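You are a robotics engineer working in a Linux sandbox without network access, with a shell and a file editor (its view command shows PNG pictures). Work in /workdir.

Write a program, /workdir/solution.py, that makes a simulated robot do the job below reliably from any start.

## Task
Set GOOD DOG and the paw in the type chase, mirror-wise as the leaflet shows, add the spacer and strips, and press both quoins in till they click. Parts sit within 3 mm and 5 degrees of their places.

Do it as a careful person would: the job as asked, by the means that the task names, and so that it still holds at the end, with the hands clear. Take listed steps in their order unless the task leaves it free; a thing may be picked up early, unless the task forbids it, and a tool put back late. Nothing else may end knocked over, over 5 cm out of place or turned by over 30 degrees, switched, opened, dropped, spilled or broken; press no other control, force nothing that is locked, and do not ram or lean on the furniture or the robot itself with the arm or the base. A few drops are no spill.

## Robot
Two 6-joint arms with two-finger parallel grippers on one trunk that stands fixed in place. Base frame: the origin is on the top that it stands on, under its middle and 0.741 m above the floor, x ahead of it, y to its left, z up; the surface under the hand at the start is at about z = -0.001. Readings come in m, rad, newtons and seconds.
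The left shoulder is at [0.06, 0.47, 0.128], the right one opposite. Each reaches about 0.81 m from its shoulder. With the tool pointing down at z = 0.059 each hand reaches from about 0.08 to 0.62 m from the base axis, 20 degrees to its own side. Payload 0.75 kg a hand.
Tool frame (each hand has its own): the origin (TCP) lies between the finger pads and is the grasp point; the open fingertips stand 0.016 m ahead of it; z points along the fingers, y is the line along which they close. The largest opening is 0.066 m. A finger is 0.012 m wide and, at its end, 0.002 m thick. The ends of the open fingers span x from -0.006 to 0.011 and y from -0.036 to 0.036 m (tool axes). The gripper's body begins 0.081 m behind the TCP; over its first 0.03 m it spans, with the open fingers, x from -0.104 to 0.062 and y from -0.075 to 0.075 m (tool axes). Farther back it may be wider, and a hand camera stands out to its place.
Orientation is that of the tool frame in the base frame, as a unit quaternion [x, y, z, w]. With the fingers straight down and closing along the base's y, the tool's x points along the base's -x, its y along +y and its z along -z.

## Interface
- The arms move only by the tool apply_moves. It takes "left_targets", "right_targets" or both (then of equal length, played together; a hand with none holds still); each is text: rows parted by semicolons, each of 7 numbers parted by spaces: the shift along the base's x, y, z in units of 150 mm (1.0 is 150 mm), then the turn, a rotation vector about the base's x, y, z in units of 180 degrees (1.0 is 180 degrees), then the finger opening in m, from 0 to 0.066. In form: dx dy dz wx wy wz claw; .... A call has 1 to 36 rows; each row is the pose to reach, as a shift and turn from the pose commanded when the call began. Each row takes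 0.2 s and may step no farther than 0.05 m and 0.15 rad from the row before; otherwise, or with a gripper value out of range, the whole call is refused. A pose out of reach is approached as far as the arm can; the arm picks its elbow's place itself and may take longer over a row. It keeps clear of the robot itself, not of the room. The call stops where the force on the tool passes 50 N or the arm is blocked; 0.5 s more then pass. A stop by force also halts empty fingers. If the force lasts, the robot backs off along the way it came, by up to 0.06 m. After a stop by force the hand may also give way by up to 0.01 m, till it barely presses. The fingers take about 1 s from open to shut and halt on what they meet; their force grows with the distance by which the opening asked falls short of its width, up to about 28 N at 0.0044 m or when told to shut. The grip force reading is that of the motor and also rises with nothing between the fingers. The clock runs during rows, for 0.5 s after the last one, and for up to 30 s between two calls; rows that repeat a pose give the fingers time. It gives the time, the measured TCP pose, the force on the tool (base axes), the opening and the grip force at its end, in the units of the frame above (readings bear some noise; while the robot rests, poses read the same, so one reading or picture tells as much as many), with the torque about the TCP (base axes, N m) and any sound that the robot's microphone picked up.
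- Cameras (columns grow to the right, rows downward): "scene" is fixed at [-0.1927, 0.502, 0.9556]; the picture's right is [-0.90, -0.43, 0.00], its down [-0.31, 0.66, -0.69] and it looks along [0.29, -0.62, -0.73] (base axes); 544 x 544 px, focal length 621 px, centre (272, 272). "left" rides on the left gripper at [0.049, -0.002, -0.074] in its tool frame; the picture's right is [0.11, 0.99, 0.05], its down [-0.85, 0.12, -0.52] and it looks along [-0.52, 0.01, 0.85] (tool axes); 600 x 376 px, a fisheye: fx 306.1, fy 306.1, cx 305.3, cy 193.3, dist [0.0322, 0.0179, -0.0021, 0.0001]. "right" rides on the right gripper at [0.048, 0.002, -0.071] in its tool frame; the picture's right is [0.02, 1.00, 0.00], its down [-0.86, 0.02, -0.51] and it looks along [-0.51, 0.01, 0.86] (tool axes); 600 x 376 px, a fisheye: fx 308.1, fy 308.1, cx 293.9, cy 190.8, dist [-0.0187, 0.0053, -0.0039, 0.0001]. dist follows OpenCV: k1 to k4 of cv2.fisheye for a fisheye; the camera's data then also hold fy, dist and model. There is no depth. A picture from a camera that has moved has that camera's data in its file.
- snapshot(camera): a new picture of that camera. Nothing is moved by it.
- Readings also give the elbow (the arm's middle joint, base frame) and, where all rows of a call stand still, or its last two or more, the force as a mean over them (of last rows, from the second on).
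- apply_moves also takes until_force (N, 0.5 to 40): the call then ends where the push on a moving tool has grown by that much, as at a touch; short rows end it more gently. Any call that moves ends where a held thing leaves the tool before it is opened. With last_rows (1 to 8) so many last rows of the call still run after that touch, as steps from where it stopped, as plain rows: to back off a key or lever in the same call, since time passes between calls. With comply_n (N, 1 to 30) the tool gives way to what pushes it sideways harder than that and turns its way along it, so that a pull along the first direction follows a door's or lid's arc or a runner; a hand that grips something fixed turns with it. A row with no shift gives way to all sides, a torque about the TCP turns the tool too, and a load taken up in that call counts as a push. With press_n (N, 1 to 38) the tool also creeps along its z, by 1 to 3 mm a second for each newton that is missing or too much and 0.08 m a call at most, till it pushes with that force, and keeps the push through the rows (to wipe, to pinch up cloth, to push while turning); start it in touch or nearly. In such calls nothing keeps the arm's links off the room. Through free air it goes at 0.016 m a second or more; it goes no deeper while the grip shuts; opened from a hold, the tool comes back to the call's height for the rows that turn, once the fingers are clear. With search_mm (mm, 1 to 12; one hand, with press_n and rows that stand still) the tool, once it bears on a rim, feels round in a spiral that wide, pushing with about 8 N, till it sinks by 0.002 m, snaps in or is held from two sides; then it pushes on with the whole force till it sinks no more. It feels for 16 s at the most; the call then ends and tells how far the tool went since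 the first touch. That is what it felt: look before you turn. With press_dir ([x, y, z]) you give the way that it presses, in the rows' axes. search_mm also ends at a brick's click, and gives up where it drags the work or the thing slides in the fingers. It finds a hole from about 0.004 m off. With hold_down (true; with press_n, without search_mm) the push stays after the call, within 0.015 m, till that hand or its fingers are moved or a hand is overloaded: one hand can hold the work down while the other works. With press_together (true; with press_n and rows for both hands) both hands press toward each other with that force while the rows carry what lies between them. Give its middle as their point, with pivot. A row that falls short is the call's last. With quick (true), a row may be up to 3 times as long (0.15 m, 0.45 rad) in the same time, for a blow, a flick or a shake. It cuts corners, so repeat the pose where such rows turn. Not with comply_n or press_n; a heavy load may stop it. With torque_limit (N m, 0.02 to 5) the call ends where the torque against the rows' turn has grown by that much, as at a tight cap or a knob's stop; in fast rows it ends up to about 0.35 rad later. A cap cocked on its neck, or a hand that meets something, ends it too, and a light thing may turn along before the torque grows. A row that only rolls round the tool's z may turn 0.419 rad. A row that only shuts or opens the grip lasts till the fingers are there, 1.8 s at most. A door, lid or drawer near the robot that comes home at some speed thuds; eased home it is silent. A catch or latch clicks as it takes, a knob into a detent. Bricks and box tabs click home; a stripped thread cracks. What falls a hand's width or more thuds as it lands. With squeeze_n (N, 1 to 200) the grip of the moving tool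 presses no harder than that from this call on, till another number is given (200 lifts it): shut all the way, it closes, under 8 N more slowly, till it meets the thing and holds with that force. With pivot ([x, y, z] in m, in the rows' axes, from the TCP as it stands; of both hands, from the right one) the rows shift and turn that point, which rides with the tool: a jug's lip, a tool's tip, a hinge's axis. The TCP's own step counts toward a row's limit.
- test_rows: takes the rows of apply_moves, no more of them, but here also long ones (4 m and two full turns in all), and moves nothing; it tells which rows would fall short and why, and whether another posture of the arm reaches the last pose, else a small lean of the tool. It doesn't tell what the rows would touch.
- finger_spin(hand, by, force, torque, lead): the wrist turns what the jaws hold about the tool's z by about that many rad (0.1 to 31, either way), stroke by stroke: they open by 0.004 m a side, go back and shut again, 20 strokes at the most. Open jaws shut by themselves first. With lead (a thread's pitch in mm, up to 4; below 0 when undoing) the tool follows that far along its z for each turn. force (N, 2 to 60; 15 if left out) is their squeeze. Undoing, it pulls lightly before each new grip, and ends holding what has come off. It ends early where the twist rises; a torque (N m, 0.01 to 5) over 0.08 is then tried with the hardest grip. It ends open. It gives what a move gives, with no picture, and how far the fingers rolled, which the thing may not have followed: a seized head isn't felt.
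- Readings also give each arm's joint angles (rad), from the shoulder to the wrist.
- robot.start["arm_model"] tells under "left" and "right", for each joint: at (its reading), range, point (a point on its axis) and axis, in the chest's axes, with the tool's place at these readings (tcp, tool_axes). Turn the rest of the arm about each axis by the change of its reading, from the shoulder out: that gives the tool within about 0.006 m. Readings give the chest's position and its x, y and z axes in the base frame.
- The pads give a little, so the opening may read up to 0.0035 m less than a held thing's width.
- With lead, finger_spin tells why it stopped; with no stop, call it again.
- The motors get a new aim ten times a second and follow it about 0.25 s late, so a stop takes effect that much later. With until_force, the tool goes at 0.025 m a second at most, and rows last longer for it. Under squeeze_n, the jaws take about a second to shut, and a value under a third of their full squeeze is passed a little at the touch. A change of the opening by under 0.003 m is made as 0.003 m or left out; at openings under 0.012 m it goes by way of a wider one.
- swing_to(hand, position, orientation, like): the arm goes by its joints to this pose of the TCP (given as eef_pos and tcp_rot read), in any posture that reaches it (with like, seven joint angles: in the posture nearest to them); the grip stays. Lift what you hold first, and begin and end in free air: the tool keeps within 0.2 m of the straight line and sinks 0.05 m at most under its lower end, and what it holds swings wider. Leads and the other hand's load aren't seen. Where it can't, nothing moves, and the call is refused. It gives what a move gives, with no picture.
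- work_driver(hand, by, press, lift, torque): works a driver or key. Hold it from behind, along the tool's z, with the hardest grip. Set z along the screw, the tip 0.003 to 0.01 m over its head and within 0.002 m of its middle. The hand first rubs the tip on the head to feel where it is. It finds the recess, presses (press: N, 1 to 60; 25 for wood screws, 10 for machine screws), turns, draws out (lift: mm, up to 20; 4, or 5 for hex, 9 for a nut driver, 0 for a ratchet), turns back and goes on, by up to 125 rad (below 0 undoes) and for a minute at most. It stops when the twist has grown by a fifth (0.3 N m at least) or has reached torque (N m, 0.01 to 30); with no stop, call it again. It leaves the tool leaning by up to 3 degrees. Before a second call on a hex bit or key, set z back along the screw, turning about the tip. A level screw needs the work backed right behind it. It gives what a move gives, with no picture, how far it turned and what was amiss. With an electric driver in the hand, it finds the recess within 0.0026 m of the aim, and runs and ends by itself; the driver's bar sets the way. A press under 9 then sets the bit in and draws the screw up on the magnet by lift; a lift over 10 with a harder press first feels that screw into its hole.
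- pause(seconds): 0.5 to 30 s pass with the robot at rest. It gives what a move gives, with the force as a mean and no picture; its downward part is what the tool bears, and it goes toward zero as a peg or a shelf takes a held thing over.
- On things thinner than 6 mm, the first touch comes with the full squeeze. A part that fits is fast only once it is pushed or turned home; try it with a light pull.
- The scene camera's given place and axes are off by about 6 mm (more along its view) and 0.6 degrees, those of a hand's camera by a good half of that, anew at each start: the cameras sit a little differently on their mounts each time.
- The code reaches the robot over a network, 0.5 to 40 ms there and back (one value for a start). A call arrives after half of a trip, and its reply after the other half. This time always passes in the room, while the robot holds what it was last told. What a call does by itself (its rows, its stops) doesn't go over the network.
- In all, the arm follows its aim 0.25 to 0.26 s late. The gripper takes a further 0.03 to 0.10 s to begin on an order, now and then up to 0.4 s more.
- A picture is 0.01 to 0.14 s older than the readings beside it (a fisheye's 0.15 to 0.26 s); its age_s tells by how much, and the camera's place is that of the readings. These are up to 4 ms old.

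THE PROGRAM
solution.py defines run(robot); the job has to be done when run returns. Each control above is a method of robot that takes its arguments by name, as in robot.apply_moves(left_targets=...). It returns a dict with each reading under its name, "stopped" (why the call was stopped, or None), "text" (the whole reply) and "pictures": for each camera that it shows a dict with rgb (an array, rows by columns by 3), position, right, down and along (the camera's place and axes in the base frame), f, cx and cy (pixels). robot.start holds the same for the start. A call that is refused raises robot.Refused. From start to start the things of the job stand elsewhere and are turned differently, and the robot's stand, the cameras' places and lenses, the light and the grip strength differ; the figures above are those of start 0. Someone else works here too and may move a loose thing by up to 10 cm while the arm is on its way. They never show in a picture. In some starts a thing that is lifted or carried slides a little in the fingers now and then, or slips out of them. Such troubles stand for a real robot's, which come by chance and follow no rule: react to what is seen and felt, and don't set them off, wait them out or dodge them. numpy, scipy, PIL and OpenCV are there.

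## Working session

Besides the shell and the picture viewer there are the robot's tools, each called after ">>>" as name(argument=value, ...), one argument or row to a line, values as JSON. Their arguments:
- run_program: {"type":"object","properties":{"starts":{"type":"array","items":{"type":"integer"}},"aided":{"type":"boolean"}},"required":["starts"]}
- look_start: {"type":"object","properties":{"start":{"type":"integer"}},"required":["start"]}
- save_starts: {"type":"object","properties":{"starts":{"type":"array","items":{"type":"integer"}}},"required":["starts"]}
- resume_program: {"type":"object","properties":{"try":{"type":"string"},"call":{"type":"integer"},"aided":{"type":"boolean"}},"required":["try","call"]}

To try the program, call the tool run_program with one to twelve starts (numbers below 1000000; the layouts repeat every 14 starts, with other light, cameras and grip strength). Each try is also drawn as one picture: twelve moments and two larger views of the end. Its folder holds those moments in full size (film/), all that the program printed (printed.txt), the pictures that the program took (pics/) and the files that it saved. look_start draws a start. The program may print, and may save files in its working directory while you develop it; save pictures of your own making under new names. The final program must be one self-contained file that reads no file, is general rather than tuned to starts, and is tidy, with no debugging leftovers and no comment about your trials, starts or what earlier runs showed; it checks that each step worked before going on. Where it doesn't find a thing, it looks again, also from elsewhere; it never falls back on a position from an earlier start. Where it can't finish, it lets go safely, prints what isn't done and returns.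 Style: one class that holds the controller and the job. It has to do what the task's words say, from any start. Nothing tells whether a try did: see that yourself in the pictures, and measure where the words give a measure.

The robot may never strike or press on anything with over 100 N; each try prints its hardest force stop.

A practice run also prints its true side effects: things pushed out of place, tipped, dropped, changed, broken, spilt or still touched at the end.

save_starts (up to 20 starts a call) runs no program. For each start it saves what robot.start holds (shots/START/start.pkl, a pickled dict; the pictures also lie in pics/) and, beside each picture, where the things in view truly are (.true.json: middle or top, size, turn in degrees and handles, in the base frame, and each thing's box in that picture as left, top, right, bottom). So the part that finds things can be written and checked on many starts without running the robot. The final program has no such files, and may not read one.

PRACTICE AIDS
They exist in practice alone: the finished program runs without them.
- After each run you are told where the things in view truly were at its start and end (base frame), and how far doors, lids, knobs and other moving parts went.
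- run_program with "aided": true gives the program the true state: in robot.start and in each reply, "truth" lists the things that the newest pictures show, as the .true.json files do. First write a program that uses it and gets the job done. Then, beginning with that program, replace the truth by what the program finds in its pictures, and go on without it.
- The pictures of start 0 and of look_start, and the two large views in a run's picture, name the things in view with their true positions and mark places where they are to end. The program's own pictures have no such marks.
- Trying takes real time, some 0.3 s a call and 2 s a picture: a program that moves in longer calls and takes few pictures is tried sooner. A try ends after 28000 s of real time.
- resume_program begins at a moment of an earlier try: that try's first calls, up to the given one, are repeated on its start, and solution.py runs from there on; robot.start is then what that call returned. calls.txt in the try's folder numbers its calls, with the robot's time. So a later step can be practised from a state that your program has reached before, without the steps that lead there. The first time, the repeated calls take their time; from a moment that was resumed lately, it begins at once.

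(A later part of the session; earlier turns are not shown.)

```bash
        """Guesses at the pose of a part that lies on any face near a spot, from outlines filled with its colour."""
        eye = self.eye(view)[:3, 3]
        faces = self.frame(turn=np.pi / 2 * np.array([0 * X, X, Y][:3 if kind in TYPE else 2]))
        guesses = []
        for yaw in np.radians(np.arange(0, 180, 3)):
            plane = self.frame((*spot[:2], self.table + 25), Z * yaw)
            image, seen = self.plan_view(view, plane, 130)
            filled = np.float32(self.tinted(kind, image / self.white) & seen)
            logs = np.log(cv2.GaussianBlur(image, (0, 0), 1) + 5)
            down, across = np.linalg.norm(np.gradient(logs, axis=(0, 1)), axis=-1)
            ends, sides = (np.clip(12 * (a - 1.5 * b), 0.02, 1) * seen for a, b in ((across, down), (down, across)))
            for face, lift in product(faces, (0, 12, 27)):
                size = abs(face[:3, :3]) @ self.size(kind)
                top = self.table + lift + size[2]
                a, b = np.int32(size[:2] / 2 * (eye[2] - plane[2, 3]) / (eye[2] - top) + 0.5)
                end, side = cv2.blur(ends, (5, 2 * b - 1)), cv2.blur(sides, (2 * a - 1, 3))
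                score = np.minimum(cv2.blur(filled, (2 * a - 1, 2 * b - 1)), 0.8) ** 4
                score *= np.roll(end, a, 1) * np.roll(end, -a, 1) * np.roll(side, b, 0) * np.roll(side, -b, 0)
                for _ in range(3):
                    _, best, _, pixel = cv2.minMaxLoc(score)
                    cv2.circle(score, pixel, 12, 0, -1)
                    pose = self.slid(plane @ self.frame((*np.subtract(pixel, 130), 0)), eye, top)
                    guesses.append((best, self.raised(pose, -size[2] / 2) @ face))
        kept = []
        for _, pose in sorted(guesses, key=lambda guess: -guess[0]):
            if len(kept) < 40 and sum(self.apart(pose, other) < 9 for other in kept) < 4:
                kept.append(pose)
        return kept

    def lies_free(self, kind, pose):
        """Whether a part may lie at this pose: over the table, and not inside another thing."""
        core = self.apply(pose, np.outer((-0.25, 0, 0.25), self.size(kind) * X)) + 3 * Z
        before = (self.leaflet[:3, 3] - pose[:3, 3]) @ self.leaflet[:3, 0] > 0
        return before and -5 < self.corners(kind, pose)[:, 2].min() - self.table < 38 and self.room(core, self.things()) > 1

    def trace(self, kind, spot):
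        """Finds a part that was let go over a spot, however it has come to lie; gives None if it isn't there."""
        spot = np.array((*spot[:2], self.table + 10))
        views = [self.look_at(spot, 200, 0.9, lean) for lean in (0.45 * X + 0.1 * Y, -0.3 * X - 0.35 * Y, 0 * X)][::-1]
        shape, things = self.shapes[kind], [solid for solid in self.things() if self.apart(solid[1], self.frame(spot)) < 220]
        guesses = [(shape.body, pose) for pose in self.spot_outlines(views[0], kind, spot)]
        for lift in (22, 36, 50):
            signs = self.read_signs(views[0], self.frame((*spot[:2], self.table + lift * self.scale)), 110)
            guesses += [(shape, pose) for sign, pose in signs if sign == kind]
        tilts = self.frame(turn=0.4 * np.array([0 * X, X, -X, Y, -Y, Z, -Z]) * np.clip(40 / np.max(SIZES[kind]), X, 1))
        fits = [self.fit(views[0], each, pose @ tilt, (8, 10, 0.25, 0.2), (4, 3, 2, 1.3, 0.9), things)
                for (each, pose), tilt in product(guesses, tilts)]
        bodies = []
        for found in sorted(fits, key=lambda each: -each.merit - 0.2 * each.share):
            alike = [self.apart(found.pose, pose) < 4 and abs(found.pose[:3, :3].T @ pose[:3, :3]).max(0).min() > 0.99
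                     for pose in bodies]
            if len(bodies) < 5 and found.merit > 0.4 and not any(alike) and self.lies_free(kind, found.pose):
                bodies.append(found.pose)
        turns = [turn for turn in self.frame(turn=Rotation.create_group("O").as_rotvec())
                 if np.ptp(abs(turn[:3, :3]) @ SIZES[kind] - SIZES[kind]) < 18]
        best = Record(evidence=0.0, merit=0.0)
        for pose, turn in product(bodies, turns):
            fits = [Record(pose=pose @ turn)]
            for view in views[::-1] + views[:0:-1]:
                fits.append(self.fit(view, shape, fits[-1].pose, (1.5, 1.5, 0.05, 0.05), (3, 1.7, 0.9), things))
            found = Record(kind=kind, pose=fits[-1].pose, merit=np.mean([each.merit for each in fits[-3:]]), distance=0,
                           evidence=sum(each.count * (each.merit - 0.45) for each in fits[-3:]))
            if (found.evidence > best.evidence and self.lies_free(kind, found.pose)
                    and self.coloured_like(views[0], kind, found.pose)):
                best = found
        if best.merit < 0.55:
            return None
        self.loose.append(best)
        return best
''')
cut('i_plan.py',"    def grasps",None,'''    def holds_for_chase(self, part):
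        """The ways to take a part straight to the chase. A strip is held at its end, where the chase has room."""
        length, _, height = self.size(part.kind)
        if part.kind in TYPE:
            ways = product((0, 90, 180, 270), [0], [8.5])
        elif "quoin" in part.kind:
            ways = product((90, 270), [0], [7])
        elif "strip" in part.kind:
            ways = product((0, 180), [length / 2 - 6], [7])
        else:
            ways = product((0, 180), (0, 0.2 * length, 0.4 * length), [8])
        for (yaw, along, depth), tilt, turn in product(ways, TILTS, self.likenesses(part.kind)):
            place = along, 0, height / 2 - depth + 3 * abs(np.sin(tilt))
            grasp = self.frame(place, Z * np.radians(yaw)) @ self.frame(turn=Y * tilt) @ DOWN
            yield Record(pose=part.pose @ turn, grasp=grasp, rest=None, cost=2 * abs(tilt) + 4 * tilt ** 2 + along / 30)

    def holds_for_table(self, part):
        """The ways to take a part to a free spot, and how it is let go there: as it lies, or tipped toward upright."""
        face = abs(part.pose[2, :3]).argmax()
        up = np.eye(3)[face] * np.sign(part.pose[2, face])
        axis = X if face == 2 else np.cross(Z, up)
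        level = self.frame(turn=Rotation.from_matrix(np.transpose([np.cross(axis, up), axis, up])).as_rotvec())
        shallow = max(0, self.size(part.kind)[face] / 2 - 7)
        ways = [(yaw, shallow, 0, 8 if up[2] > 0 else 22) for yaw in (0, 90, 180, 270)]
        if up[2] <= 0:
            ways += [(yaw, 0, 82, 6) for yaw in (0, 180)] + [(yaw, -3.5, 62, 9) for yaw in (90, 270)]
        for (yaw, height, tip, cost), tilt in product(ways, TILTS):
            grasp = level @ self.frame(height * Z, Z * np.radians(yaw)) @ self.frame(turn=Y * tilt) @ DOWN
            rest = self.frame(turn=Y * np.radians(tip)) @ np.linalg.inv(level)
            if self.girth(part.kind, grasp) < OPEN - 6:
                yield Record(pose=part.pose, grasp=grasp, rest=rest, cost=cost + self.slant(rest @ grasp) ** 2)

    @staticmethod
    def slant(hand):
        return np.arccos(np.clip(-hand[..., 2, 2], -1, 1))

    def tightness(self, *hands):
        """What it costs that the arm comes near the room or itself at these poses."""
        clear = np.min([self.clearance(each) for each in hands], axis=0)
        return 0.3 * np.maximum(0, 12 - clear) + np.maximum(0, -clear)

    def landing(self, slot, grasp):
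        """The pose in the chase nearest to a slot at which a part and the fingers have room; and what room lacks."""
        if "quoin" in slot.kind:
            return slot.pose, 0.0
        fingers = self.apply(slot.pose @ grasp, self.finger_points(self.girth(slot.kind, grasp)))
        outline = self.apply(slot.pose, self.shapes[slot.kind].edges[:, 0] * self.scale)
        right, down = np.array([HALF_X, HALF_Y]) * self.scale - (outline[:, :2] * (1, -1)).max(0) - BEHIND
        shifts = np.array(list(product(np.geomspace(MARGIN, min(right, 20), 14),
                                       -np.geomspace(MARGIN, min(down, 20), 14), [0])))
        rooms = [self.room(points + shifts[:, None], self.forme(but=slot))
                 for points in (outline[outline[:, 2] < 1], fingers[fingers[:, 2] < fingers[:, 2].min() + 20])]
        lack = (1, 0.3) @ np.maximum(0, MARGIN - np.array(rooms))
        best = np.argmin(lack + 0.02 * abs(shifts).sum(1))
        return self.frame(shifts[best]) @ slot.pose, lack[best]

    def plan_hold(self, part, slot):
        """Chooses a hold that suits both where a part lies and where it has to go."""
        holds = [*self.holds_for_chase(part), *self.holds_for_table(part)]
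        hands = np.array([hold.pose @ hold.grasp for hold in holds])
        costs = self.tightness(hands, self.raised(hands, 40), self.backed(hands)) + self.slant(hands) ** 2
        costs += [hold.cost for hold in holds] + 0.3 * abs(self.joints_for(hands)[:, 5] - self.joints[5])
        others = [solid for solid in self.things(but=part) if self.apart(solid[1], part.pose) < 190]
        best, least = None, np.inf
        for index in np.argsort(costs):
            hold, hand, cost = holds[index], hands[index], costs[index]
            if cost > least:
                break
            if hold.rest is None:
                pose, lack = self.landing(slot, hold.grasp)
                there = self.chase @ pose @ hold.grasp
                cost += 3 * lack + self.tightness(there) + 0.15 * abs(self.joints_for(there) - self.joints_for(hand))[5]
            for spare, extra in ((14, 0), (8, 0.5), (4, 2)):
                opening = min(self.girth(part.kind, hold.grasp) + spare, OPEN)
                fingers = self.apply(hand, self.finger_points(opening))
                room = min(self.room(fingers, others), fingers[:, 2].min() - self.table + 1)
                total = cost + extra + np.maximum(0, 3 - room) + 2 * np.maximum(0, -room)
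                if total < least:
                    best, least, hold.opening = hold, total, opening
        return best
''')
sub('a_head.py',"BALLS = np","TILTS = np.radians(np.arange(-42, 43, 6))\nBALLS = np")
open('src/j_job.py','w').write('''
    # ------------------------------------------------------------------ fetching a part

    def choose(self, kind, near):
        """A loose part of this kind: of those that look most like it, the nearest to a spot."""
        def candidates():
            return [part for part in self.loose if part.kind == kind and self.doubt(part) < 3]

        self.search([kind], near)
        for spot in sorted([near[:2], *SEARCH_SPOTS], key=lambda each: np.linalg.norm(each - near[:2])):
            if not candidates():
                self.trace(kind, spot)
        if not candidates():
            raise RuntimeError(f"no {kind} was found on the table")
        needed = sum(slot.kind == kind and slot.seen is None for slot in self.slots)
        best = sorted(candidates(), key=lambda part: self.doubt(part) - part.merit)[:needed]
        return min(best, key=lambda part: (self.doubt(part), np.linalg.norm(part.pose[:3, 3] - near)))

    def confirm(self, part):
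        """Measures a part anew from close by; gives None if it isn't there any more."""
        view = self.look()
        standing = part.pose[2, 2] > 0.99 and self.on_table(part.kind, part.pose, 2)
        found = [each for each in self.observe(view, part.pose[:3, 3], 90) if self.overlap(each, part)]
        guesses = np.array([each.pose for each in [part, *found * int(standing)] if each.kind == part.kind])
        if part.kind == "O":
            guesses = np.vstack([guesses, guesses @ self.frame(turn=Z * np.pi / 2)])
        fresh = self.measure(view, part.kind, guesses, (6, 3, 0.01 if standing else 0.04, 0.1), self.forme(self.chase))
        rivals = [each for each in found if standing and each.kind != part.kind]
        self.forget(part)
        if not fresh or fresh.merit < max([0.6 if standing else 0.5, *(each.merit for each in rivals)]):
            self.doubts.append(part)
            self.barred.append(self.hand)
            return None
        self.forget(*found)
        self.loose.append(fresh)
        return fresh

    def approach(self, slot):
        """Brings the open hand over a part for the slot, looking again till the part is where it aims."""
        near, fresh = self.chase[:3, 3], None
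        for _ in range(14):
            part = fresh or self.choose(slot.kind, near)
            hold = self.plan_hold(part, slot)
            above = self.backed(hold.pose @ hold.grasp)
            off = self.difference(self.hand, above)
            if fresh and np.linalg.norm(off[:3]) < 12 and np.linalg.norm(off[3:]) < 0.15:
                return part, hold
            self.opening = OPEN
            self.travel(above)
            near, fresh = part.pose[:3, 3], self.confirm(part)
        raise RuntimeError(f"the {slot.kind} could not be made out from close by")

    def pick(self, slot):
        """Takes up a part for the slot; gives the hold, or None if the fingers did not get it."""
        part, hold = self.approach(slot)
        hand = hold.pose @ hold.grasp
        self.opening = hold.opening
        if self.settle(self.backed(hand, 15), 1.2) and self.settle(hand):
            self.grip(0)
            if -5 < self.width - self.girth(slot.kind, hold.grasp) < 3:
                grasp = np.linalg.inv(hold.pose) @ self.hand
                self.held = Record(kind=slot.kind, grasp=grasp @ self.frame(np.linalg.inv(grasp)[1, 3] * Y))
                self.forget(part)
                self.move(self.raised(hand, 20), step=8)
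                return hold
        self.barred.append(hand)
        self.let_go(hold.opening)
        return None

    def holding(self):
        return bool(self.held) and self.width > 0.5 * self.girth(self.held.kind, self.held.grasp)

    def carried(self):
        """The held part's pose."""
        return self.hand @ np.linalg.inv(self.held.grasp)

    def watch_grasp(self, view):
        """Measures how the part lies in the fingers, as it may have slid or swung there."""
        swings = self.frame(turn=np.outer((0, -0.1, 0.1, -0.25, 0.25), Y))
        found = self.measure(view, self.held.kind, self.hand @ swings @ np.linalg.inv(self.held.grasp),
                             (3, 2.5, 0.04, 0.05), self.forme(self.chase), 9)
        if found:
            self.held.grasp = np.linalg.inv(found.pose) @ self.hand

    def let_go(self, opening):
        """Opens the fingers so far and draws them back."""
        self.grip(opening)
        self.held = None
        self.move(self.backed(self.hand, 20), step=8)
        self.opening = OPEN
        self.move(self.backed(self.hand, 20), step=8)

    def put_aside(self, rest):
        """Lets the held part go on a free spot of the table, turned as given; gives that spot."""
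        hand = rest @ self.held.grasp
        ways = np.array(list(product(range(130, 450, 25), range(-400, 50, 25), np.radians(range(0, 360, 30)))))
        places = self.frame(ways * (1, 1, 0) + Z * (self.table + 1 - self.lowest(hand)), ways * Z)
        hands = places @ hand
        spine = self.apply(rest, np.outer(np.linspace(-0.5, 0.5, 5), self.size(self.held.kind) * X))
        room = self.room(places[:, None, :3, 3] + spine @ np.swapaxes(places[:, :3, :3], 1, 2) - 50 * Z, self.things())
        room = np.minimum(room, (self.leaflet[:3, 3] - places[:, :3, 3]) @ self.leaflet[:3, 0] - 60)
        costs = np.maximum(0, 45 - room) ** 2 / 60 + self.tightness(hands, self.backed(hands), self.raised(hands, 40))
        costs += 0.3 * abs(self.joints_for(hands) - self.joints).sum(1)
        costs += abs(np.linalg.norm(ways[:, :2] - self.shoulder[:2], axis=1) - 380) / 100
        hand = hands[costs.argmin()]
        self.travel(self.raised(hand, 20))
        if self.holding():
            self.settle(self.raised(hand, 6), 2)
            self.move(hand, step=3, free=False)
        spot = self.carried()[:3, 3]
        self.let_go(OPEN)
        return spot

    # ------------------------------------------------------------------ setting a part

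    def chase_in(self, view):
        """The chase's pose as this view shows it."""
        solids = self.forme(self.chase)[1:] + ([(self.shapes[self.held.kind], self.carried())] if self.held else [])
        found = self.fit(view, self.chase_shape, self.chase, (1.5, 1.0, 0.003, 0.01), solids=solids)
        return found.pose if found.support > 0.4 else self.chase

    def lay(self, slot):
        """Carries the held part to the chase and lowers it by its slot; tells whether it is seen to stand there."""
        chase = self.chase
        for _ in range(8):
            goal = chase @ self.landing(slot, self.held.grasp)[0]
            hand, off = goal @ self.held.grasp, self.difference(goal, self.carried())
            if (abs(off) < (4, 4, 3.5, 0.08, 0.08, 0.08)).all():
                return True
            if not self.holding() or self.clearance(hand) < -10:
                break
            self.clicked = False
            if np.linalg.norm(off[:2]) > 12 or off[2] < 22:
                self.travel(self.raised(hand, 35))
            elif self.settle(self.raised(hand, 27)) and self.settle(self.raised(hand, 14), 2):
                self.move(hand, step=5, free=False)
            if self.holding():
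                view = self.look()
                self.watch_grasp(view)
                chase = self.chase_in(view)
        return False

    def offset(self, slot, pose):
        """A pose in the chase against a slot: the shift along the chase's axes, the tilt and the turn."""
        turns = self.difference(slot.pose, pose @ self.likenesses(slot.kind))[:, 3:]
        turn = min(turns, key=np.linalg.norm)
        return (pose - slot.pose)[:3, 3], np.linalg.norm(turn[:2]), turn[2]

    def adopt(self, slot, pose):
        """Takes a part at this pose in the chase for the slot's, if it stands where it can be pushed home."""
        (x, y, z), tilt, turn = self.offset(slot, pose)
        far = 3 if "quoin" in slot.kind else 25
        if -3 < x < far and -far < y < 3 and abs(z) < 4.5 and tilt < 0.1 and abs(turn) < 0.25:
            slot.seen = self.frame((x, y, 0)) @ slot.pose @ self.frame(turn=Z * turn)
            return True
        return False

    def recognise(self, slot, view, chase, guess, spread):
        """Measures a slot's part in a view; tells whether it stands there."""
        found = self.measure(view, slot.kind, guess, spread, self.forme(chase, slot))
        return bool(found) and self.adopt(slot, np.linalg.inv(chase) @ found.pose)

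    def recover(self, slot, spot):
        """Finds out where a slot's part has come to lie."""
        slot.seen, slot.done = None, False
        part = self.trace(slot.kind, spot)
        if part and self.adopt(slot, np.linalg.inv(self.chase) @ part.pose):
            self.forget(part)

    def bring(self, slot):
        """Takes a part one step on: to its slot, or, if it lies badly for that, to a free spot."""
        hold = self.pick(slot)
        if hold is None:
            return
        laid = hold.rest is None and self.lay(slot)
        pose = self.carried()
        if laid or not self.holding():
            self.let_go(self.width + 5)
            view = self.look()
            if not laid or not self.recognise(slot, view, self.chase_in(view), pose, (3, 2, 0.02, 0.05)):
                self.recover(slot, pose[:3, 3])
        else:
            self.recover(slot, self.put_aside(np.eye(4) if hold.rest is None else hold.rest))

    def push(self, slot, way):
        """Pushes a part along one of the chase's axes till it lies tight, with one finger of the leaning hand."""
        across = np.cross(way, Z)
        reach, breadth = abs(np.array([way, across]) @ slot.seen[:3, :3]) @ self.size(slot.kind) / 2
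        leaning = (self.frame(turn=0.36 * across) @ self.upright((0, 0, 0), np.arctan2(way[0], -way[1]))
                   @ self.frame(-OPEN / 2 * Y))
        options = np.array(list(product((4, 3, 2), (7, 9, 11, 13, 15), breadth * np.array([0, -0.3, 0.3]))))
        tips = slot.seen[:3, 3] * (1, 1, 0) - reach * way + options @ (-way, Z, across)
        room = self.room(self.apply(leaning, self.finger_points(OPEN)) + tips[:, None] - Z, self.forme(but=slot))
        best = np.argmax(np.minimum(room, 2) + abs(options) @ (1.2, -0.4, -0.1))
        if room[best] < -3:
            return
        start = self.chase @ self.frame(tips[best]) @ leaning
        gap, rise = (slot.pose - slot.seen)[:3, 3] @ way, 30 - tips[best, 2]
        self.opening = OPEN
        self.travel(self.raised(start, rise))
        if self.settle(self.raised(start, rise - 6), 1.5) and self.settle(start, 1.5):
            self.move(self.frame((gap + 6) * self.chase[:3, :3] @ way) @ start, step=3, free=False)
            start = self.frame(gap * self.chase[:3, :3] @ way) @ start
            slot.seen = self.frame(gap * way) @ slot.seen
        self.move(start, self.raised(start, rise), step=10)

    def inspect(self):
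        """Measures all that is set; looks from other sides, and then round about, for what it doesn't see."""
        unseen = [slot for slot in self.slots if slot.seen is not None]
        for yaw in (np.pi / 2, 0, np.pi):
            if unseen:
                view = self.look_at(self.chase[:3, 3], 185, yaw)
                chase = self.chase_in(view)
                unseen = [slot for slot in unseen if not self.recognise(
                    slot, view, chase, chase @ np.array([slot.seen, slot.pose]), (2, 0.3, 0.005, 0.05))]
        for slot in unseen:
            self.recover(slot, self.apply(self.chase, slot.seen[:3, 3]))

    def within(self, slot, gap, angle):
        """Whether a slot's part is seen so near its place."""
        if slot.seen is None:
            return False
        shift, _, turn = self.offset(slot, slot.seen)
        return max(shift[0], -shift[1]) < gap and abs(turn) < np.radians(angle)

    def tighten(self, slot):
        """Pushes a part into the corner that the others leave, first along its length; tells whether it lies tight."""
        width, depth = abs(slot.pose[:2, :3]) @ self.size(slot.kind)
        for _ in range(3):
            if slot.seen is None or self.within(slot, 0.9, 1.7):
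                break
            for way in (-X, Y) if width > depth + 1 else (Y, -X):
                self.push(slot, way)
            self.inspect()
        return self.within(slot, 2, 4)

    def press(self, slot):
        """Presses a quoin straight down with both fingertips, harder and harder, till it clicks."""
        length, _, height = self.size(slot.kind)
        tops = np.array([self.upright((*slot.seen[:2, 3], height + 1), self.yaw_of(slot.pose) + turn)
                         for turn in (-np.pi / 2, np.pi / 2)])
        top = tops[abs(self.joints_for(self.chase @ tops)[:, 5]).argmin()]
        self.opening = 0.55 * length
        self.travel(self.chase @ self.raised(top, 25))
        top = self.chase_in(self.look()) @ top
        self.settle(self.raised(top, 5))
        self.move(top, step=2, free=False)
        levers = np.array([(self.hand_at(self.joints + 1e-4 * each) - self.hand)[2, 3] / 1e-4 for each in np.eye(6)])
        touching = self.inverse(self.command)
        for force in range(6, 64, 3):
            done = self.send([self.forward(touching - levers * force / STIFFNESS)] * 4)
            if self.clicked or not done or self.reply["right_contact_force"][2] > 42:
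                break
        self.send([self.forward(touching)] * 2)
        self.move(self.raised(top, 25), step=8)

    def lock(self, slot):
        """Presses a quoin home; tells whether it has clicked and sits in its place."""
        for _ in range(3):
            self.press(slot)
            self.inspect()
            if self.clicked or slot.seen is None:
                break
        return self.clicked and self.within(slot, 2.5, 4.5)

    # ------------------------------------------------------------------ the job

    def advance(self, slot):
        """Takes the next step for a slot. A part that won't go home is taken out and set anew."""
        if slot.seen is None:
            self.bring(slot)
            return
        slot.done = self.lock(slot) if "quoin" in slot.kind else self.tighten(slot)
        if not slot.done and slot.seen is not None:
            self.loose.append(Record(kind=slot.kind, pose=self.chase @ slot.seen, merit=1.0, distance=0))
            slot.seen = None

    def prepare(self):
        self.park_left_arm()
        self.survey(self.find_chase())
        for kind, x, y, turn in FORME:
            place = np.array([x - HALF_X, y + HALF_Y, SIZES[kind][2] / 2]) * self.scale
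            self.slots.append(Record(kind=kind, pose=self.frame(place, Z * np.radians(turn)), seen=None, done=False, steps=0))
        self.search([slot.kind for slot in self.slots], np.array((200, -300, self.table)))

    def set_forme(self):
        while undone := [slot for slot in self.slots if not slot.done]:
            slot = undone[0]
            slot.steps += 1
            if slot.steps > 16:
                raise RuntimeError(f"the {slot.kind} would not go into its place")
            self.advance(slot)
''')
sub('c_move.py',"    def upright",'''    def backed(self, hand, by=40):
        """The hand drawn back along its fingers."""
        return hand @ self.frame(-by * Z)

    def upright''')
t=open('hook.py').read()
a=t.index("    def send(s,c"); b=t.index("    def dump")
t=t[:a]+'''    def send(s,c,**k):
        if s.holding() and len(c)>4 and s.opening==0 and s.rng.random()<s.pdrop*len(c):
            super().send(c[:s.rng.integers(1,len(c))]); s.say('DROP',s.held.kind,s.apply(np.linalg.inv(s.chase),s.carried()[:3,3]).round())
            if s.rng.random()<s.pwild and s.lowest(s.hand)>s.table+35:
                c0=s.command; ax=s.rng.normal(size=3)*(1,1,0); ax*=s.rng.uniform(.3,.9)/np.linalg.norm(ax); ax=s.carried()[:3,:3]@(ax*(1,min(1,26/SIZES[s.held.kind][0]),1))
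                W=[s.frame(c0[:3,3]+Z*25*min(1,u*2),ax*u)@s.frame(-c0[:3,3])@c0 for u in np.linspace(0,1,9)]
                super().send(W); s.opening=OPEN; super().send([s.command]*3); s.opening=0; super().send([s.command]*3)
            else: s.opening=min(OPEN,s.width+7); super().send([s.command]*3); s.opening=0; super().send([s.command]*3)
            s.ctl.append((s.robot.n,s.state())); return False
        r=super().send(c,**k)
        ex=[l for l in s.reply['text'].split('\\n') if not l.startswith(('time','left','right_','chest','right joints','stops so','hardest'))]
        if ex: s.say('TEXT',ex)
        s.ctl.append((s.robot.n,s.state()))
        return r
    def measure(s,v,kind,g,*a,**k):
        r=super().measure(v,kind,g,*a,**k); by=_sys._getframe(1).f_code.co_name
        if by=='recognise': by=_sys._getframe(2).f_code.co_name
        if by!='detect': s.say('meas',by,kind,r and ('%.2f/%.2f'%(r.merit,r.share),_d(s.difference(g.reshape(-1,4,4)[0],r.pose))))
        return r
    def plan_hold(s,p,slot):
        r=super().plan_hold(p,slot); h=r.pose@r.grasp
        s.say('plan',p.kind,p.pose[:3,3].round(),'cost %.1f tilt %.0f yaw %.0f clear %.0f spare %.0f'%(r.cost,np.degrees(s.slant(h)),np.degrees(s.yaw_of(h@DOWN)),s.clearance(h),r.opening-s.girth(p.kind,r.grasp)),'' if r.rest is None else 'ASIDE %.0f'%np.degrees(s.slant(r.rest@r.grasp))); return r
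    def advance(s,slot):
        s.ctl.append((s.robot.n,s.state()))
        s.say('STEP',slot.kind,slot.steps,None if slot.seen is None else _d(s.difference(slot.pose,slot.seen))); super().advance(slot)
    def trace(s,kind,spot):
        t=_tm.process_time(); r=super().trace(kind,spot); T=[x for x in s.robot.truth or [] if {'D':'r d b','O':'r o b','G':'r g b','short strip':'short wood','long strip':'long wood'}.get(kind,kind) in x['name']]
        s.say('TRACE',kind,np.round(spot),r and (r.pose[:3,3].round(),r.pose[2,:3],'%.2f'%r.merit),'%.0fs'%(_tm.process_time()-t),[(x['centre'],x['tilt']) for x in T]); return r
    def chase_in(s,*a,**k):
        r=super().chase_in(*a,**k); s.say(' chase',_sys._getframe(1).f_code.co_name,_d(s.difference(s.chase,r))); return r
'''+t[b:]
t=t.replace("s.log=[]; s.ctl=[];","s.pdrop=s.pwild=0; s.rng=np.random.default_rng(); s.log=[]; s.ctl=[];").replace("'sightings','ctl')","'sightings','ctl','rng','pdrop','pwild')")
open('hook.py','w').write(t)
open('x2.py','w').write('''def main(s):
    s.pdrop,s.pwild=PDROP
    if not s.slots: s.prepare()
    s.say(round(s.scale,4),s.calibration[15:19],[(p.kind,round(float(p.merit),2)) for p in s.loose])
    s.set_forme()
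    print([x.steps for x in s.slots],np.abs([s.offset(x,x.seen)[0] for x in s.slots]).max(0))
    s.travel(s.home)
PDROP=0.008,0.4
''')
E
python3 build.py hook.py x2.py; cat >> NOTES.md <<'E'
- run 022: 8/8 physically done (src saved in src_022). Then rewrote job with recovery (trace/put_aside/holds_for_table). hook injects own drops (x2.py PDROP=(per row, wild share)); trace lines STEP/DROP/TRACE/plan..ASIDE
E
cat > t.py <<'E'
from off import *
s=load('022_start146'); s.doubts=[]; s.held=None; L=s.D['log']; s.reply=s.D['calls'][200][3]
for i in [i for i,l in enumerate(L) if l['by']=='approach'][::3]:
    v=view(s,i,True); tip=s.frame(s.apply(s.hand_at(v.joints),40*Z)); p=min(s.loose,key=lambda p:s.apart(p.pose,tip))
    for q in s.loose: q.merit=q.support
    sl=[x for x in s.slots if x.seen is None][0]; s.look=lambda:v
    t=time.time(); p=s.confirm(p); t1=time.time(); h=s.plan_hold(p,sl); print(p.kind,h.cost,h.rest,h.opening,t1-t,time.time()-t1)
    s.look_at=lambda *a:v; s.forget(p); t=time.time(); r=s.trace(p.kind,p.pose[:3,3]); print(r and (r.merit,s.difference(p.pose,r.pose)),time.time()-t)
s.move=lambda *a,**k:True; s.grip=lambda o:0; s.held=NS(kind=p.kind,grasp=h.grasp); t=time.time(); print(s.put_aside(np.eye(4)),time.time()-t)
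E
python3 t.py
```

```text
Traceback (most recent call last):
  File "/workdir/dev/t.py", line 7, in <module>
    t=time.time(); p=s.confirm(p); t1=time.time(); h=s.plan_hold(p,sl); print(p.kind,h.cost,h.rest,h.opening,t1-t,time.time()-t1)
                                                     ~~~~~~~~~~~^^^^^^
  File "/workdir/dev/sol.py", line 1073, in plan_hold
    costs += [hold.cost for hold in holds] + 0.3 * abs(self.joints_for(hands)[:, 5] - self.joints[5])
                                                                                      ^^^^^^^^^^^
  File "/workdir/dev/sol.py", line 217, in joints
    return self.inverse(self.reading())
                        ~~~~~~~~~~~~^^
  File "/workdir/dev/sol.py", line 140, in reading
    return self.frame(1000 * np.array(self.reply["right_eef_pos"]),
                                      ~~~~~~~~~~^^^^^^^^^^^^^^^^^
KeyError: 'right_eef_pos'
```

```bash
cd /workdir/dev && wc -l src/*.py && cat src/a_head.py src/b_geo.py src/c_move.py
```

```text
   70 src/a_head.py
  164 src/b_geo.py
  122 src/c_move.py
  171 src/d_cam.py
  116 src/e_calib.py
   68 src/f_parts.py
  146 src/g_find.py
  139 src/h_survey.py
   95 src/i_plan.py
  292 src/j_job.py
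 1383 total
"""Sets GOOD DOG and the paw in the type chase and locks the forme with its two quoins.

The right arm does the job and is guided by its own camera. Lengths are in mm, angles in rad,
poses are 4 x 4 matrices. The hand's frame is the tool frame moved to between the fingertips.
The chase's frame lies in the middle of its bed: x to the right and y to the top, as on the
leaflet. A part's frame lies in the middle of its body. The kit's measures are nominal; how
much larger or smaller this kit is, is measured.
"""
from itertools import product
from types import SimpleNamespace as Record

import cv2
import numpy as np
from scipy.ndimage import gaussian_filter1d
from scipy.optimize import least_squares
from scipy.spatial.transform import Rotation

X, Y, Z = np.eye(3)

# The arm: how far its joints sag under load, how far they trail by friction without and per load,
# their stiffness (N mm / rad), and how far the robot's flank stands out beyond the shoulder.
SAG = np.array([0, 0.014, 0.009, 0.003, 0.006, 0])
PLAY = np.array([0.0025, 0.0025, 0.0035, 0.002, 0.003, 0.002]), np.array([0, 0.009, 0.003, 0, 0, 0])
STIFFNESS = 230e3
FLANK = 80.0
BASE_RADIUS, MAST_RADIUS = 101.0, 35.0

# The hand: points round its body, and balls (place, radius) that have to keep off the robot's own parts.
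OPEN = 66.0
TIP = np.array([3.0, 0.0, 15.8])
DOWN = np.diag([-1.0, 1.0, -1.0, 1.0])
HULL = np.array([(x, side * np.interp(x, (-104, -40, 40, 72), (35, 75, 75, 30)), -97)
                 for x, side in product(np.linspace(-104, 72, 9), np.linspace(-1, 1, 7))])
TILTS = np.radians(np.arange(-42, 43, 6))
BALLS = np.array([(-4, 28, -60, 45), (-4, -28, -60, 45), (0, 30, 0, 20), (0, -30, 0, 20),
                  (-45, 0, -170, 30), (50, 0, -100, 15)])

# The chase: half its inner size, its walls, and the ribs that guide the quoins.
HALF_X, HALF_Y = 64.0, 46.85
WALL, WALL_TOP, BED = 11.7, 11.4, 6.2
RIB_WIDTH, RIB_LENGTH = 4.2, 9.0
FOOT_RIBS, SIDE_RIBS = (-41.55, 17.97), (-5.32, 33.9)

# The parts: their sizes, how far a sign stands out of its block, the quoins' taper, hue and saturation.
SIZES = {"D": (22, 26, 22), "O": (26, 26, 22), "G": (24, 26, 22), "paw": (26, 26, 22),
         "spacer": (98, 12, 17), "short strip": (64, 14, 17), "long strip": (112, 14, 17),
         "short quoin": (34, 14, 22), "long quoin": (54, 14, 22)}
TYPE = ("D", "O", "G", "paw")
RELIEF = 1.2
TAPER = (2.5, 6.0)
TAN, BROWN = ((5, 70), (0.12, 0.75)), ((-15, 50), (0.2, 0.8))
COLOURS = {"D": TAN, "O": TAN, "G": TAN, "paw": ((-35, 30), (0.3, 1)),
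           "spacer": ((190, 255), (0.3, 1)), "short strip": BROWN, "long strip": BROWN,
           "short quoin": ((-5, 50), (0.4, 1)), "long quoin": ((90, 170), (0.2, 1))}

# The forme in the leaflet's order: each part's middle from the chase's top left corner, and its turn.
FORME = (("D", 11, -13, 0), ("O", 35, -13, 0), ("O", 61, -13, 0), ("G", 86, -13, 0), ("spacer", 49, -32, 0),
         ("paw", 13, -51, 0), ("G", 38, -51, 0), ("O", 63, -51, 0), ("D", 87, -51, 0),
         ("short strip", 105, -32, -90), ("long strip", 56, -71, 0),
         ("short quoin", 120.5, -32.55, -90), ("long quoin", 52.2, -86.2, 0))

# The table: the spots from which it is searched, its left end for this job, and how far the leaflet leans back.
SEARCH_SPOTS = (*product((110, 220, 330, 440), (-390, -210, -30)), (20, -220), (220, 100))
LEFT_END = 110.0
LEAFLET_LEAN = np.radians(27)

# The room left under what is carried, round a part as it is set down, and behind it for a finger.
HEADROOM, MARGIN, BEHIND = 12.0, 2.5, 10.5


class Typesetter:
    """The controller and the job."""

    def __init__(self, robot):
        self.robot = robot
        self.reply = robot.start
        arm = robot.start["arm_model"]["right"]
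        points = 1000 * (np.array(arm["point"] + [arm["tcp"]]) + robot.start["chest position"])
        self.shoulder = points[1]
        upper, fore, hand = np.diff(points[[1, 3, 5, 7]], axis=0)
        self.links = np.linalg.norm([upper, fore, hand], axis=1)
        outward = np.array([np.cos(arm["at"][0]), np.sin(arm["at"][0]), 0])
        self.crank = np.arctan2(upper @ outward, upper[2]) - arm["at"][1]
        self.limits = np.array(arm["range"])[[0, 1, 3, 4, 5, 6]].T

        # What the arm was last told, how much more each joint sags and trails, and the way it last went.
        self.command = self.frame(self.forward(self.joints - SAG * self.load(self.joints))[:3, 3]) @ DOWN
        self.droop, self.trail = np.zeros(6), np.zeros(6)
        self.heading = np.zeros(6)
        self.opening = OPEN
        self.home = self.command @ self.frame(TIP)

        # Joint offsets (5), flex (4), flange (6), the chase's place and turn (4), the kit's scale.
        self.calibration = np.r_[np.zeros(19), 1.0]
        self.bracket = np.linalg.inv(self.reading()) @ self.camera_reading(robot.start["pictures"]["right"])
        self.mount = self.frame(-TIP) @ self.bracket
        self.sightings = []
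        self.chase = np.eye(4)
        self.chase_shape = self.make_chase()
        self.shapes = {kind: self.make_part(kind) for kind in SIZES}
        self.white = np.ones(3)
        self.leaflet = None
        self.barred = []
        self.loose = []
        self.slots = []
        self.doubts = []
        self.held = None
        self.clicked = False

    # ------------------------------------------------------------------ poses

    @staticmethod
    def frame(shift=(0, 0, 0), turn=(0, 0, 0)):
        """The pose (or poses) with this shift and rotation vector."""
        shift, turn = np.broadcast_arrays(np.asarray(shift, float), np.asarray(turn, float))
        pose = np.zeros(shift.shape[:-1] + (4, 4))
        pose[..., :3, :3] = Rotation.from_rotvec(turn.copy()).as_matrix()
        pose[..., :3, 3] = shift
        pose[..., 3, 3] = 1
        return pose

    @staticmethod
    def difference(a, b):
        """Shift and rotation vector from pose a to pose b, in a's axes."""
        step = np.linalg.inv(a) @ b
        return np.concatenate([step[..., :3, 3], Rotation.from_matrix(step[..., :3, :3]).as_rotvec()], -1)

    @staticmethod
    def apply(pose, points):
        return np.asarray(points) @ pose[:3, :3].T + pose[:3, 3]

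    @staticmethod
    def yaw_of(pose):
        return np.arctan2(pose[1, 0], pose[0, 0])

    # ------------------------------------------------------------------ the arm

    def reading(self):
        """The tool's pose as the motors tell it."""
        return self.frame(1000 * np.array(self.reply["right_eef_pos"]),
                          Rotation.from_quat(self.reply["right_tcp_rot"]).as_rotvec())

    def forward(self, joints):
        """The tool's pose at these joint angles."""
        waist, lift, elbow = np.moveaxis(joints[..., :3], -1, 0)
        upper = Rotation.from_euler("ZY", np.stack([waist, lift + self.crank], -1))
        fore = Rotation.from_euler("ZY", np.stack([waist, lift + elbow], -1))
        tool = fore * Rotation.from_euler("ZYZ", joints[..., 3:])
        place = self.shoulder + sum(turn.apply(Z * link) for turn, link in zip((upper, fore, tool), self.links))
        return self.frame(place, tool.as_rotvec())

    def inverse(self, pose):
        """The joint angles for a tool pose; the arm is stretched toward one that is too far."""
        upper, fore, hand = self.links
        x, y, z = np.moveaxis(pose[..., :3, 3] - hand * pose[..., :3, 2] - self.shoulder, -1, 0)
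        span = np.sqrt(x * x + y * y + z * z)
        slope = np.arctan2(np.hypot(x, y), z)
        rise = np.arccos(np.clip((upper ** 2 + span ** 2 - fore ** 2) / (2 * upper * span), -1, 1))
        fall = np.arccos(np.clip((fore ** 2 + span ** 2 - upper ** 2) / (2 * fore * span), -1, 1))
        waist, lift = np.arctan2(y, x), slope - rise - self.crank
        forearm = Rotation.from_euler("ZY", np.stack([waist, slope + fall], -1))
        wrist = (forearm.inv() * Rotation.from_matrix(pose[..., :3, :3])).as_euler("ZYZ")
        return np.concatenate([np.stack([waist, lift, slope + fall - lift], -1), wrist], -1)

    def load(self, joints):
        """How much of the arm's weight bears on each joint."""
        lift, elbow, roll, pitch = np.moveaxis(joints[..., 1:5], -1, 0)
        fore = np.sin(lift + elbow)
        hand = fore * np.cos(pitch) * np.cos(roll) + np.cos(lift + elbow) * np.sin(pitch)
        twist = -fore * np.sin(pitch) * np.sin(roll)
        return np.stack([0 * lift, np.sin(lift + self.crank) + 0.7 * fore, fore, twist, hand, 0 * lift], -1)

    def joint_errors(self, joints, calibration):
        """How far the joints truly are from their readings: an offset, and a flex under weight."""
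        return np.r_[0, calibration[:5]] + np.r_[0, calibration[5:9], 0] * self.load(joints)

    def hand_at(self, joints, calibration=None):
        """Where the hand truly is at these joint readings."""
        calibration = self.calibration if calibration is None else calibration
        flange = self.frame(TIP + calibration[9:12], calibration[12:15])
        return self.forward(joints + self.joint_errors(joints, calibration)) @ flange

    def joints_for(self, hand):
        """The joint readings at which the hand truly has this pose."""
        flange = self.frame(TIP + self.calibration[9:12], self.calibration[12:15])
        true = self.inverse(hand @ np.linalg.inv(flange))
        return true - self.joint_errors(true - self.joint_errors(true, self.calibration), self.calibration)

    def clearance(self, hand):
        """How far the arm keeps from the room and from itself at hand poses; far below 0 if out of reach.

        The elbow and the hand stay inside the robot's own flank, as a wall may stand close beside it.
        """
        joints = self.joints_for(hand)
        wrist = hand[..., :3, 3] - (self.links[2] + TIP[2]) * hand[..., :3, 2] - self.shoulder
        inside = ((joints > self.limits[0] + 0.08) & (joints < self.limits[1] - 0.08)).all(-1)
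        inside &= (joints[..., 2] > 0.25) & (joints[..., 4] > 0.3)
        inside &= np.linalg.norm(wrist, axis=-1) < self.links[:2].sum() - 15
        elbow = self.links[0] * np.sin(joints[..., 1] + self.crank) * np.sin(joints[..., 0])
        body, balls = (hand[..., None, :3, 3] + points @ np.swapaxes(hand[..., :3, :3], -1, -2)
                       for points in (HULL, BALLS[:, :3]))
        height = body[..., 2] - self.table - 5
        low = body[height < 45] - 45 * Z
        beside = np.minimum(self.room(low[:, None], self.things()), LEFT_END - low[:, 1]) - 15
        height[height < 45] = np.clip(beside, height[height < 45] - 26, height[height < 45])
        gaps = [height, body[..., 1] - self.shoulder[1] + FLANK, elbow[..., None] + FLANK - 50,
                np.linalg.norm((balls - self.shoulder)[..., :2], axis=-1) - BALLS[:, 3] - BASE_RADIUS,
                np.linalg.norm(balls[..., :2], axis=-1) - BALLS[:, 3] - MAST_RADIUS]
        gaps += [np.linalg.norm(body - self.apply(pose, HULL), axis=-1).max(-1, keepdims=True) - 15
                 for pose in self.barred]
        if self.leaflet is not None:
            gaps.append((self.leaflet[:3, 3] - body) @ self.leaflet[:3, 0])
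        return np.where(inside, np.concatenate(gaps, -1).min(-1), -200)

    @property
    def joints(self):
        return self.inverse(self.reading())

    @property
    def hand(self):
        return self.hand_at(self.joints)

    @property
    def width(self):
        return 1000 * self.reply["right_width"]

    @property
    def scale(self):
        return self.calibration[19]

    @property
    def table(self):
        return self.calibration[17] - BED * self.scale

    # ------------------------------------------------------------------ moving

    def line(self, start, goal, step):
        """Hand poses from start (left out) to goal, at most `step` apart and slowing down at the end."""
        turn = goal[:3, :3] @ start[:3, :3].T
        swing = np.arctan2(turn[1, 0] - turn[0, 1], turn[0, 0] + turn[1, 1])
        change = self.joints_for(goal) - self.joints_for(start)
        swing += 2 * np.pi * round((change[0] - change[5] - swing) / (2 * np.pi))
        lean = (Rotation.from_rotvec(-swing * Z) * Rotation.from_matrix(turn)).as_rotvec()
        shift = goal[:3, 3] - start[:3, 3]
        count = int(max(np.linalg.norm(shift) / step, np.hypot(swing, np.linalg.norm(lean)) / 0.11)) + 1
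        share = np.r_[1:count, count - 0.45, count - 0.12, count][:, None] / count
        poses = self.frame(turn=share * swing * Z) @ self.frame(turn=share * lean) @ start
        poses[:, :3, 3] = start[:3, 3] + share * shift
        return poses

    def path(self, goals, step):
        return np.vstack([self.line(a, b, step) for a, b in zip((self.hand, *goals), goals)])

    def send(self, commands, **options):
        """Plays tool commands; tells whether they ran to their end."""
        for begin in range(0, len(commands), 24):
            rows = []
            for command in commands[begin:begin + 24]:
                turn = Rotation.from_matrix(command[:3, :3] @ self.command[:3, :3].T).as_rotvec()
                row = *(command[:3, 3] - self.command[:3, 3]) / 150, *turn / np.pi, self.opening / 1000
                rows.append(" ".join(f"{value:.7f}" for value in row))
            self.reply = self.robot.apply_moves(right_targets=";".join(rows), **options)
            self.command = command
            self.clicked |= any(sound in str(self.reply.get("heard")) for sound in ("snap", "click"))
            if self.reply["stopped"] or "out of reach" in self.reply["text"]:
                self.command, self.heading = self.reading(), np.zeros(6)
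                return False
        return True

    def move(self, *goals, step=20.0, free=True):
        """Moves the hand straight through the goals, making up for sag and friction.

        Where the move ends in free air, it learns how far the joints rest off their aims.
        """
        aims = self.joints_for(self.path(goals, step))
        before, commands = self.joints, [self.command]
        moved = np.zeros(6, bool)
        for aim in aims:
            moving = abs(aim - before) > 0.001
            self.heading = np.where(moving, np.sign(aim - before), self.heading)
            before, moved, load = np.where(moving, aim, before), moved | moving, self.load(aim)
            lead = (PLAY[0] + PLAY[1] * abs(load) + self.trail) * self.heading
            command = self.forward(aim - SAG * load - self.droop + lead * np.where(moved, 1, 0.5))
            stride = self.difference(commands[-1], command)
            pieces = int(max(np.linalg.norm(stride[:3]) / (1.5 * step), np.linalg.norm(stride[3:]) / 0.125)) + 1
            share = np.arange(1, pieces + 1)[:, None] / pieces
            commands += list(commands[-1] @ self.frame(share * stride[:3], share * stride[3:]))
        done = self.send(commands[1:] + commands[-1:])
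        if "out of reach" in self.reply["text"]:
            self.barred.append(goals[-1])
        if done and free:
            miss = np.clip(self.joints - aims[-1], -0.008, 0.008) * moved
            self.droop = np.clip(self.droop + 0.25 * miss, -0.03, 0.03)
            self.trail = np.clip(self.trail - 0.15 * miss * self.heading, -0.004, 0.004)
        return done

    def miss(self, goal):
        return np.linalg.norm((self.hand - goal)[:3, 3] * (1, 1, 0.7))

    def settle(self, goal, within=0.9):
        """Moves to a goal close by and corrects the hand's place; tells whether it got there."""
        for step in (6, 2, 2, 2):
            if not self.move(goal, step=step) or not within < self.miss(goal) < 7:
                break
        return self.miss(goal) < 3.5

    def lowest(self, hand):
        """The height of the lowest point of the hand, with open fingers, and of what it holds."""
        points = [HULL, self.finger_points(OPEN)]
        if self.held:
            points.append(self.corners(self.held.kind, np.linalg.inv(self.held.grasp)))
        return self.apply(hand, np.vstack(points))[:, 2].min()

    def travel(self, goal, step=20.0):
        """Goes to a goal over all that lies on the table; by the middle of the table if need be."""
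        tops = [self.corners(part.kind, part.pose)[:, 2].max() for part in self.loose]
        height = max([self.table + 30, *tops]) + HEADROOM
        ends = [self.hand, goal]
        lifts = [max(0, height - self.lowest(pose)) for pose in ends]
        lifted = list(map(self.raised, ends, lifts))
        middle = self.shoulder * (1, 1, 0) + (190, 270, min(pose[2, 3] for pose in lifted))
        hubs = [self.frame(middle, Z * (0.96 - self.joints_for(pose)[0])) @ self.frame(-pose[:3, 3]) @ pose
                for pose in ends]
        first = lifted[:1] if lifts[0] > 3 else []
        last = [lifted[1], goal] if lifts[1] > 3 else [goal]
        routes = [first + between + last for between in ([], hubs[:1], hubs[1:], hubs)]
        enough = min(5, self.clearance(np.array(ends)).min() - 2)
        route = max(routes, key=lambda goals: min(enough, self.clearance(self.path(goals, step)).min()))
        return self.move(*route, step=step)

    def grip(self, opening):
        self.opening = float(np.clip(opening, 0, OPEN))
        self.send([self.command] * 3)

    def raised(self, pose, by):
        return self.frame(by * Z) @ pose

    def backed(self, hand, by=40):
        """The hand drawn back along its fingers."""
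        return hand @ self.frame(-by * Z)

    def upright(self, place, yaw):
        """The hand pointing down at a place, its camera looking along yaw."""
        return self.frame(place, Z * yaw) @ DOWN

    def park_left_arm(self):
        """Takes the idle hand to its own side if it hangs over the work."""
        for _ in range(3):
            place = np.array(self.reply["left_eef_pos"])
            if place[1] > 0.35:
                return
            shifts = np.linspace(0 * place, (0.33, 0.42, 0.33) - place, 21)[1:] / 0.15
            rows = [f"{x:.5f} {y:.5f} {z:.5f} 0 0 0 {OPEN / 1000}" for x, y, z in shifts]
            self.reply = self.robot.apply_moves(left_targets=";".join(rows))
        raise RuntimeError("the left hand could not be moved out of the way")
```

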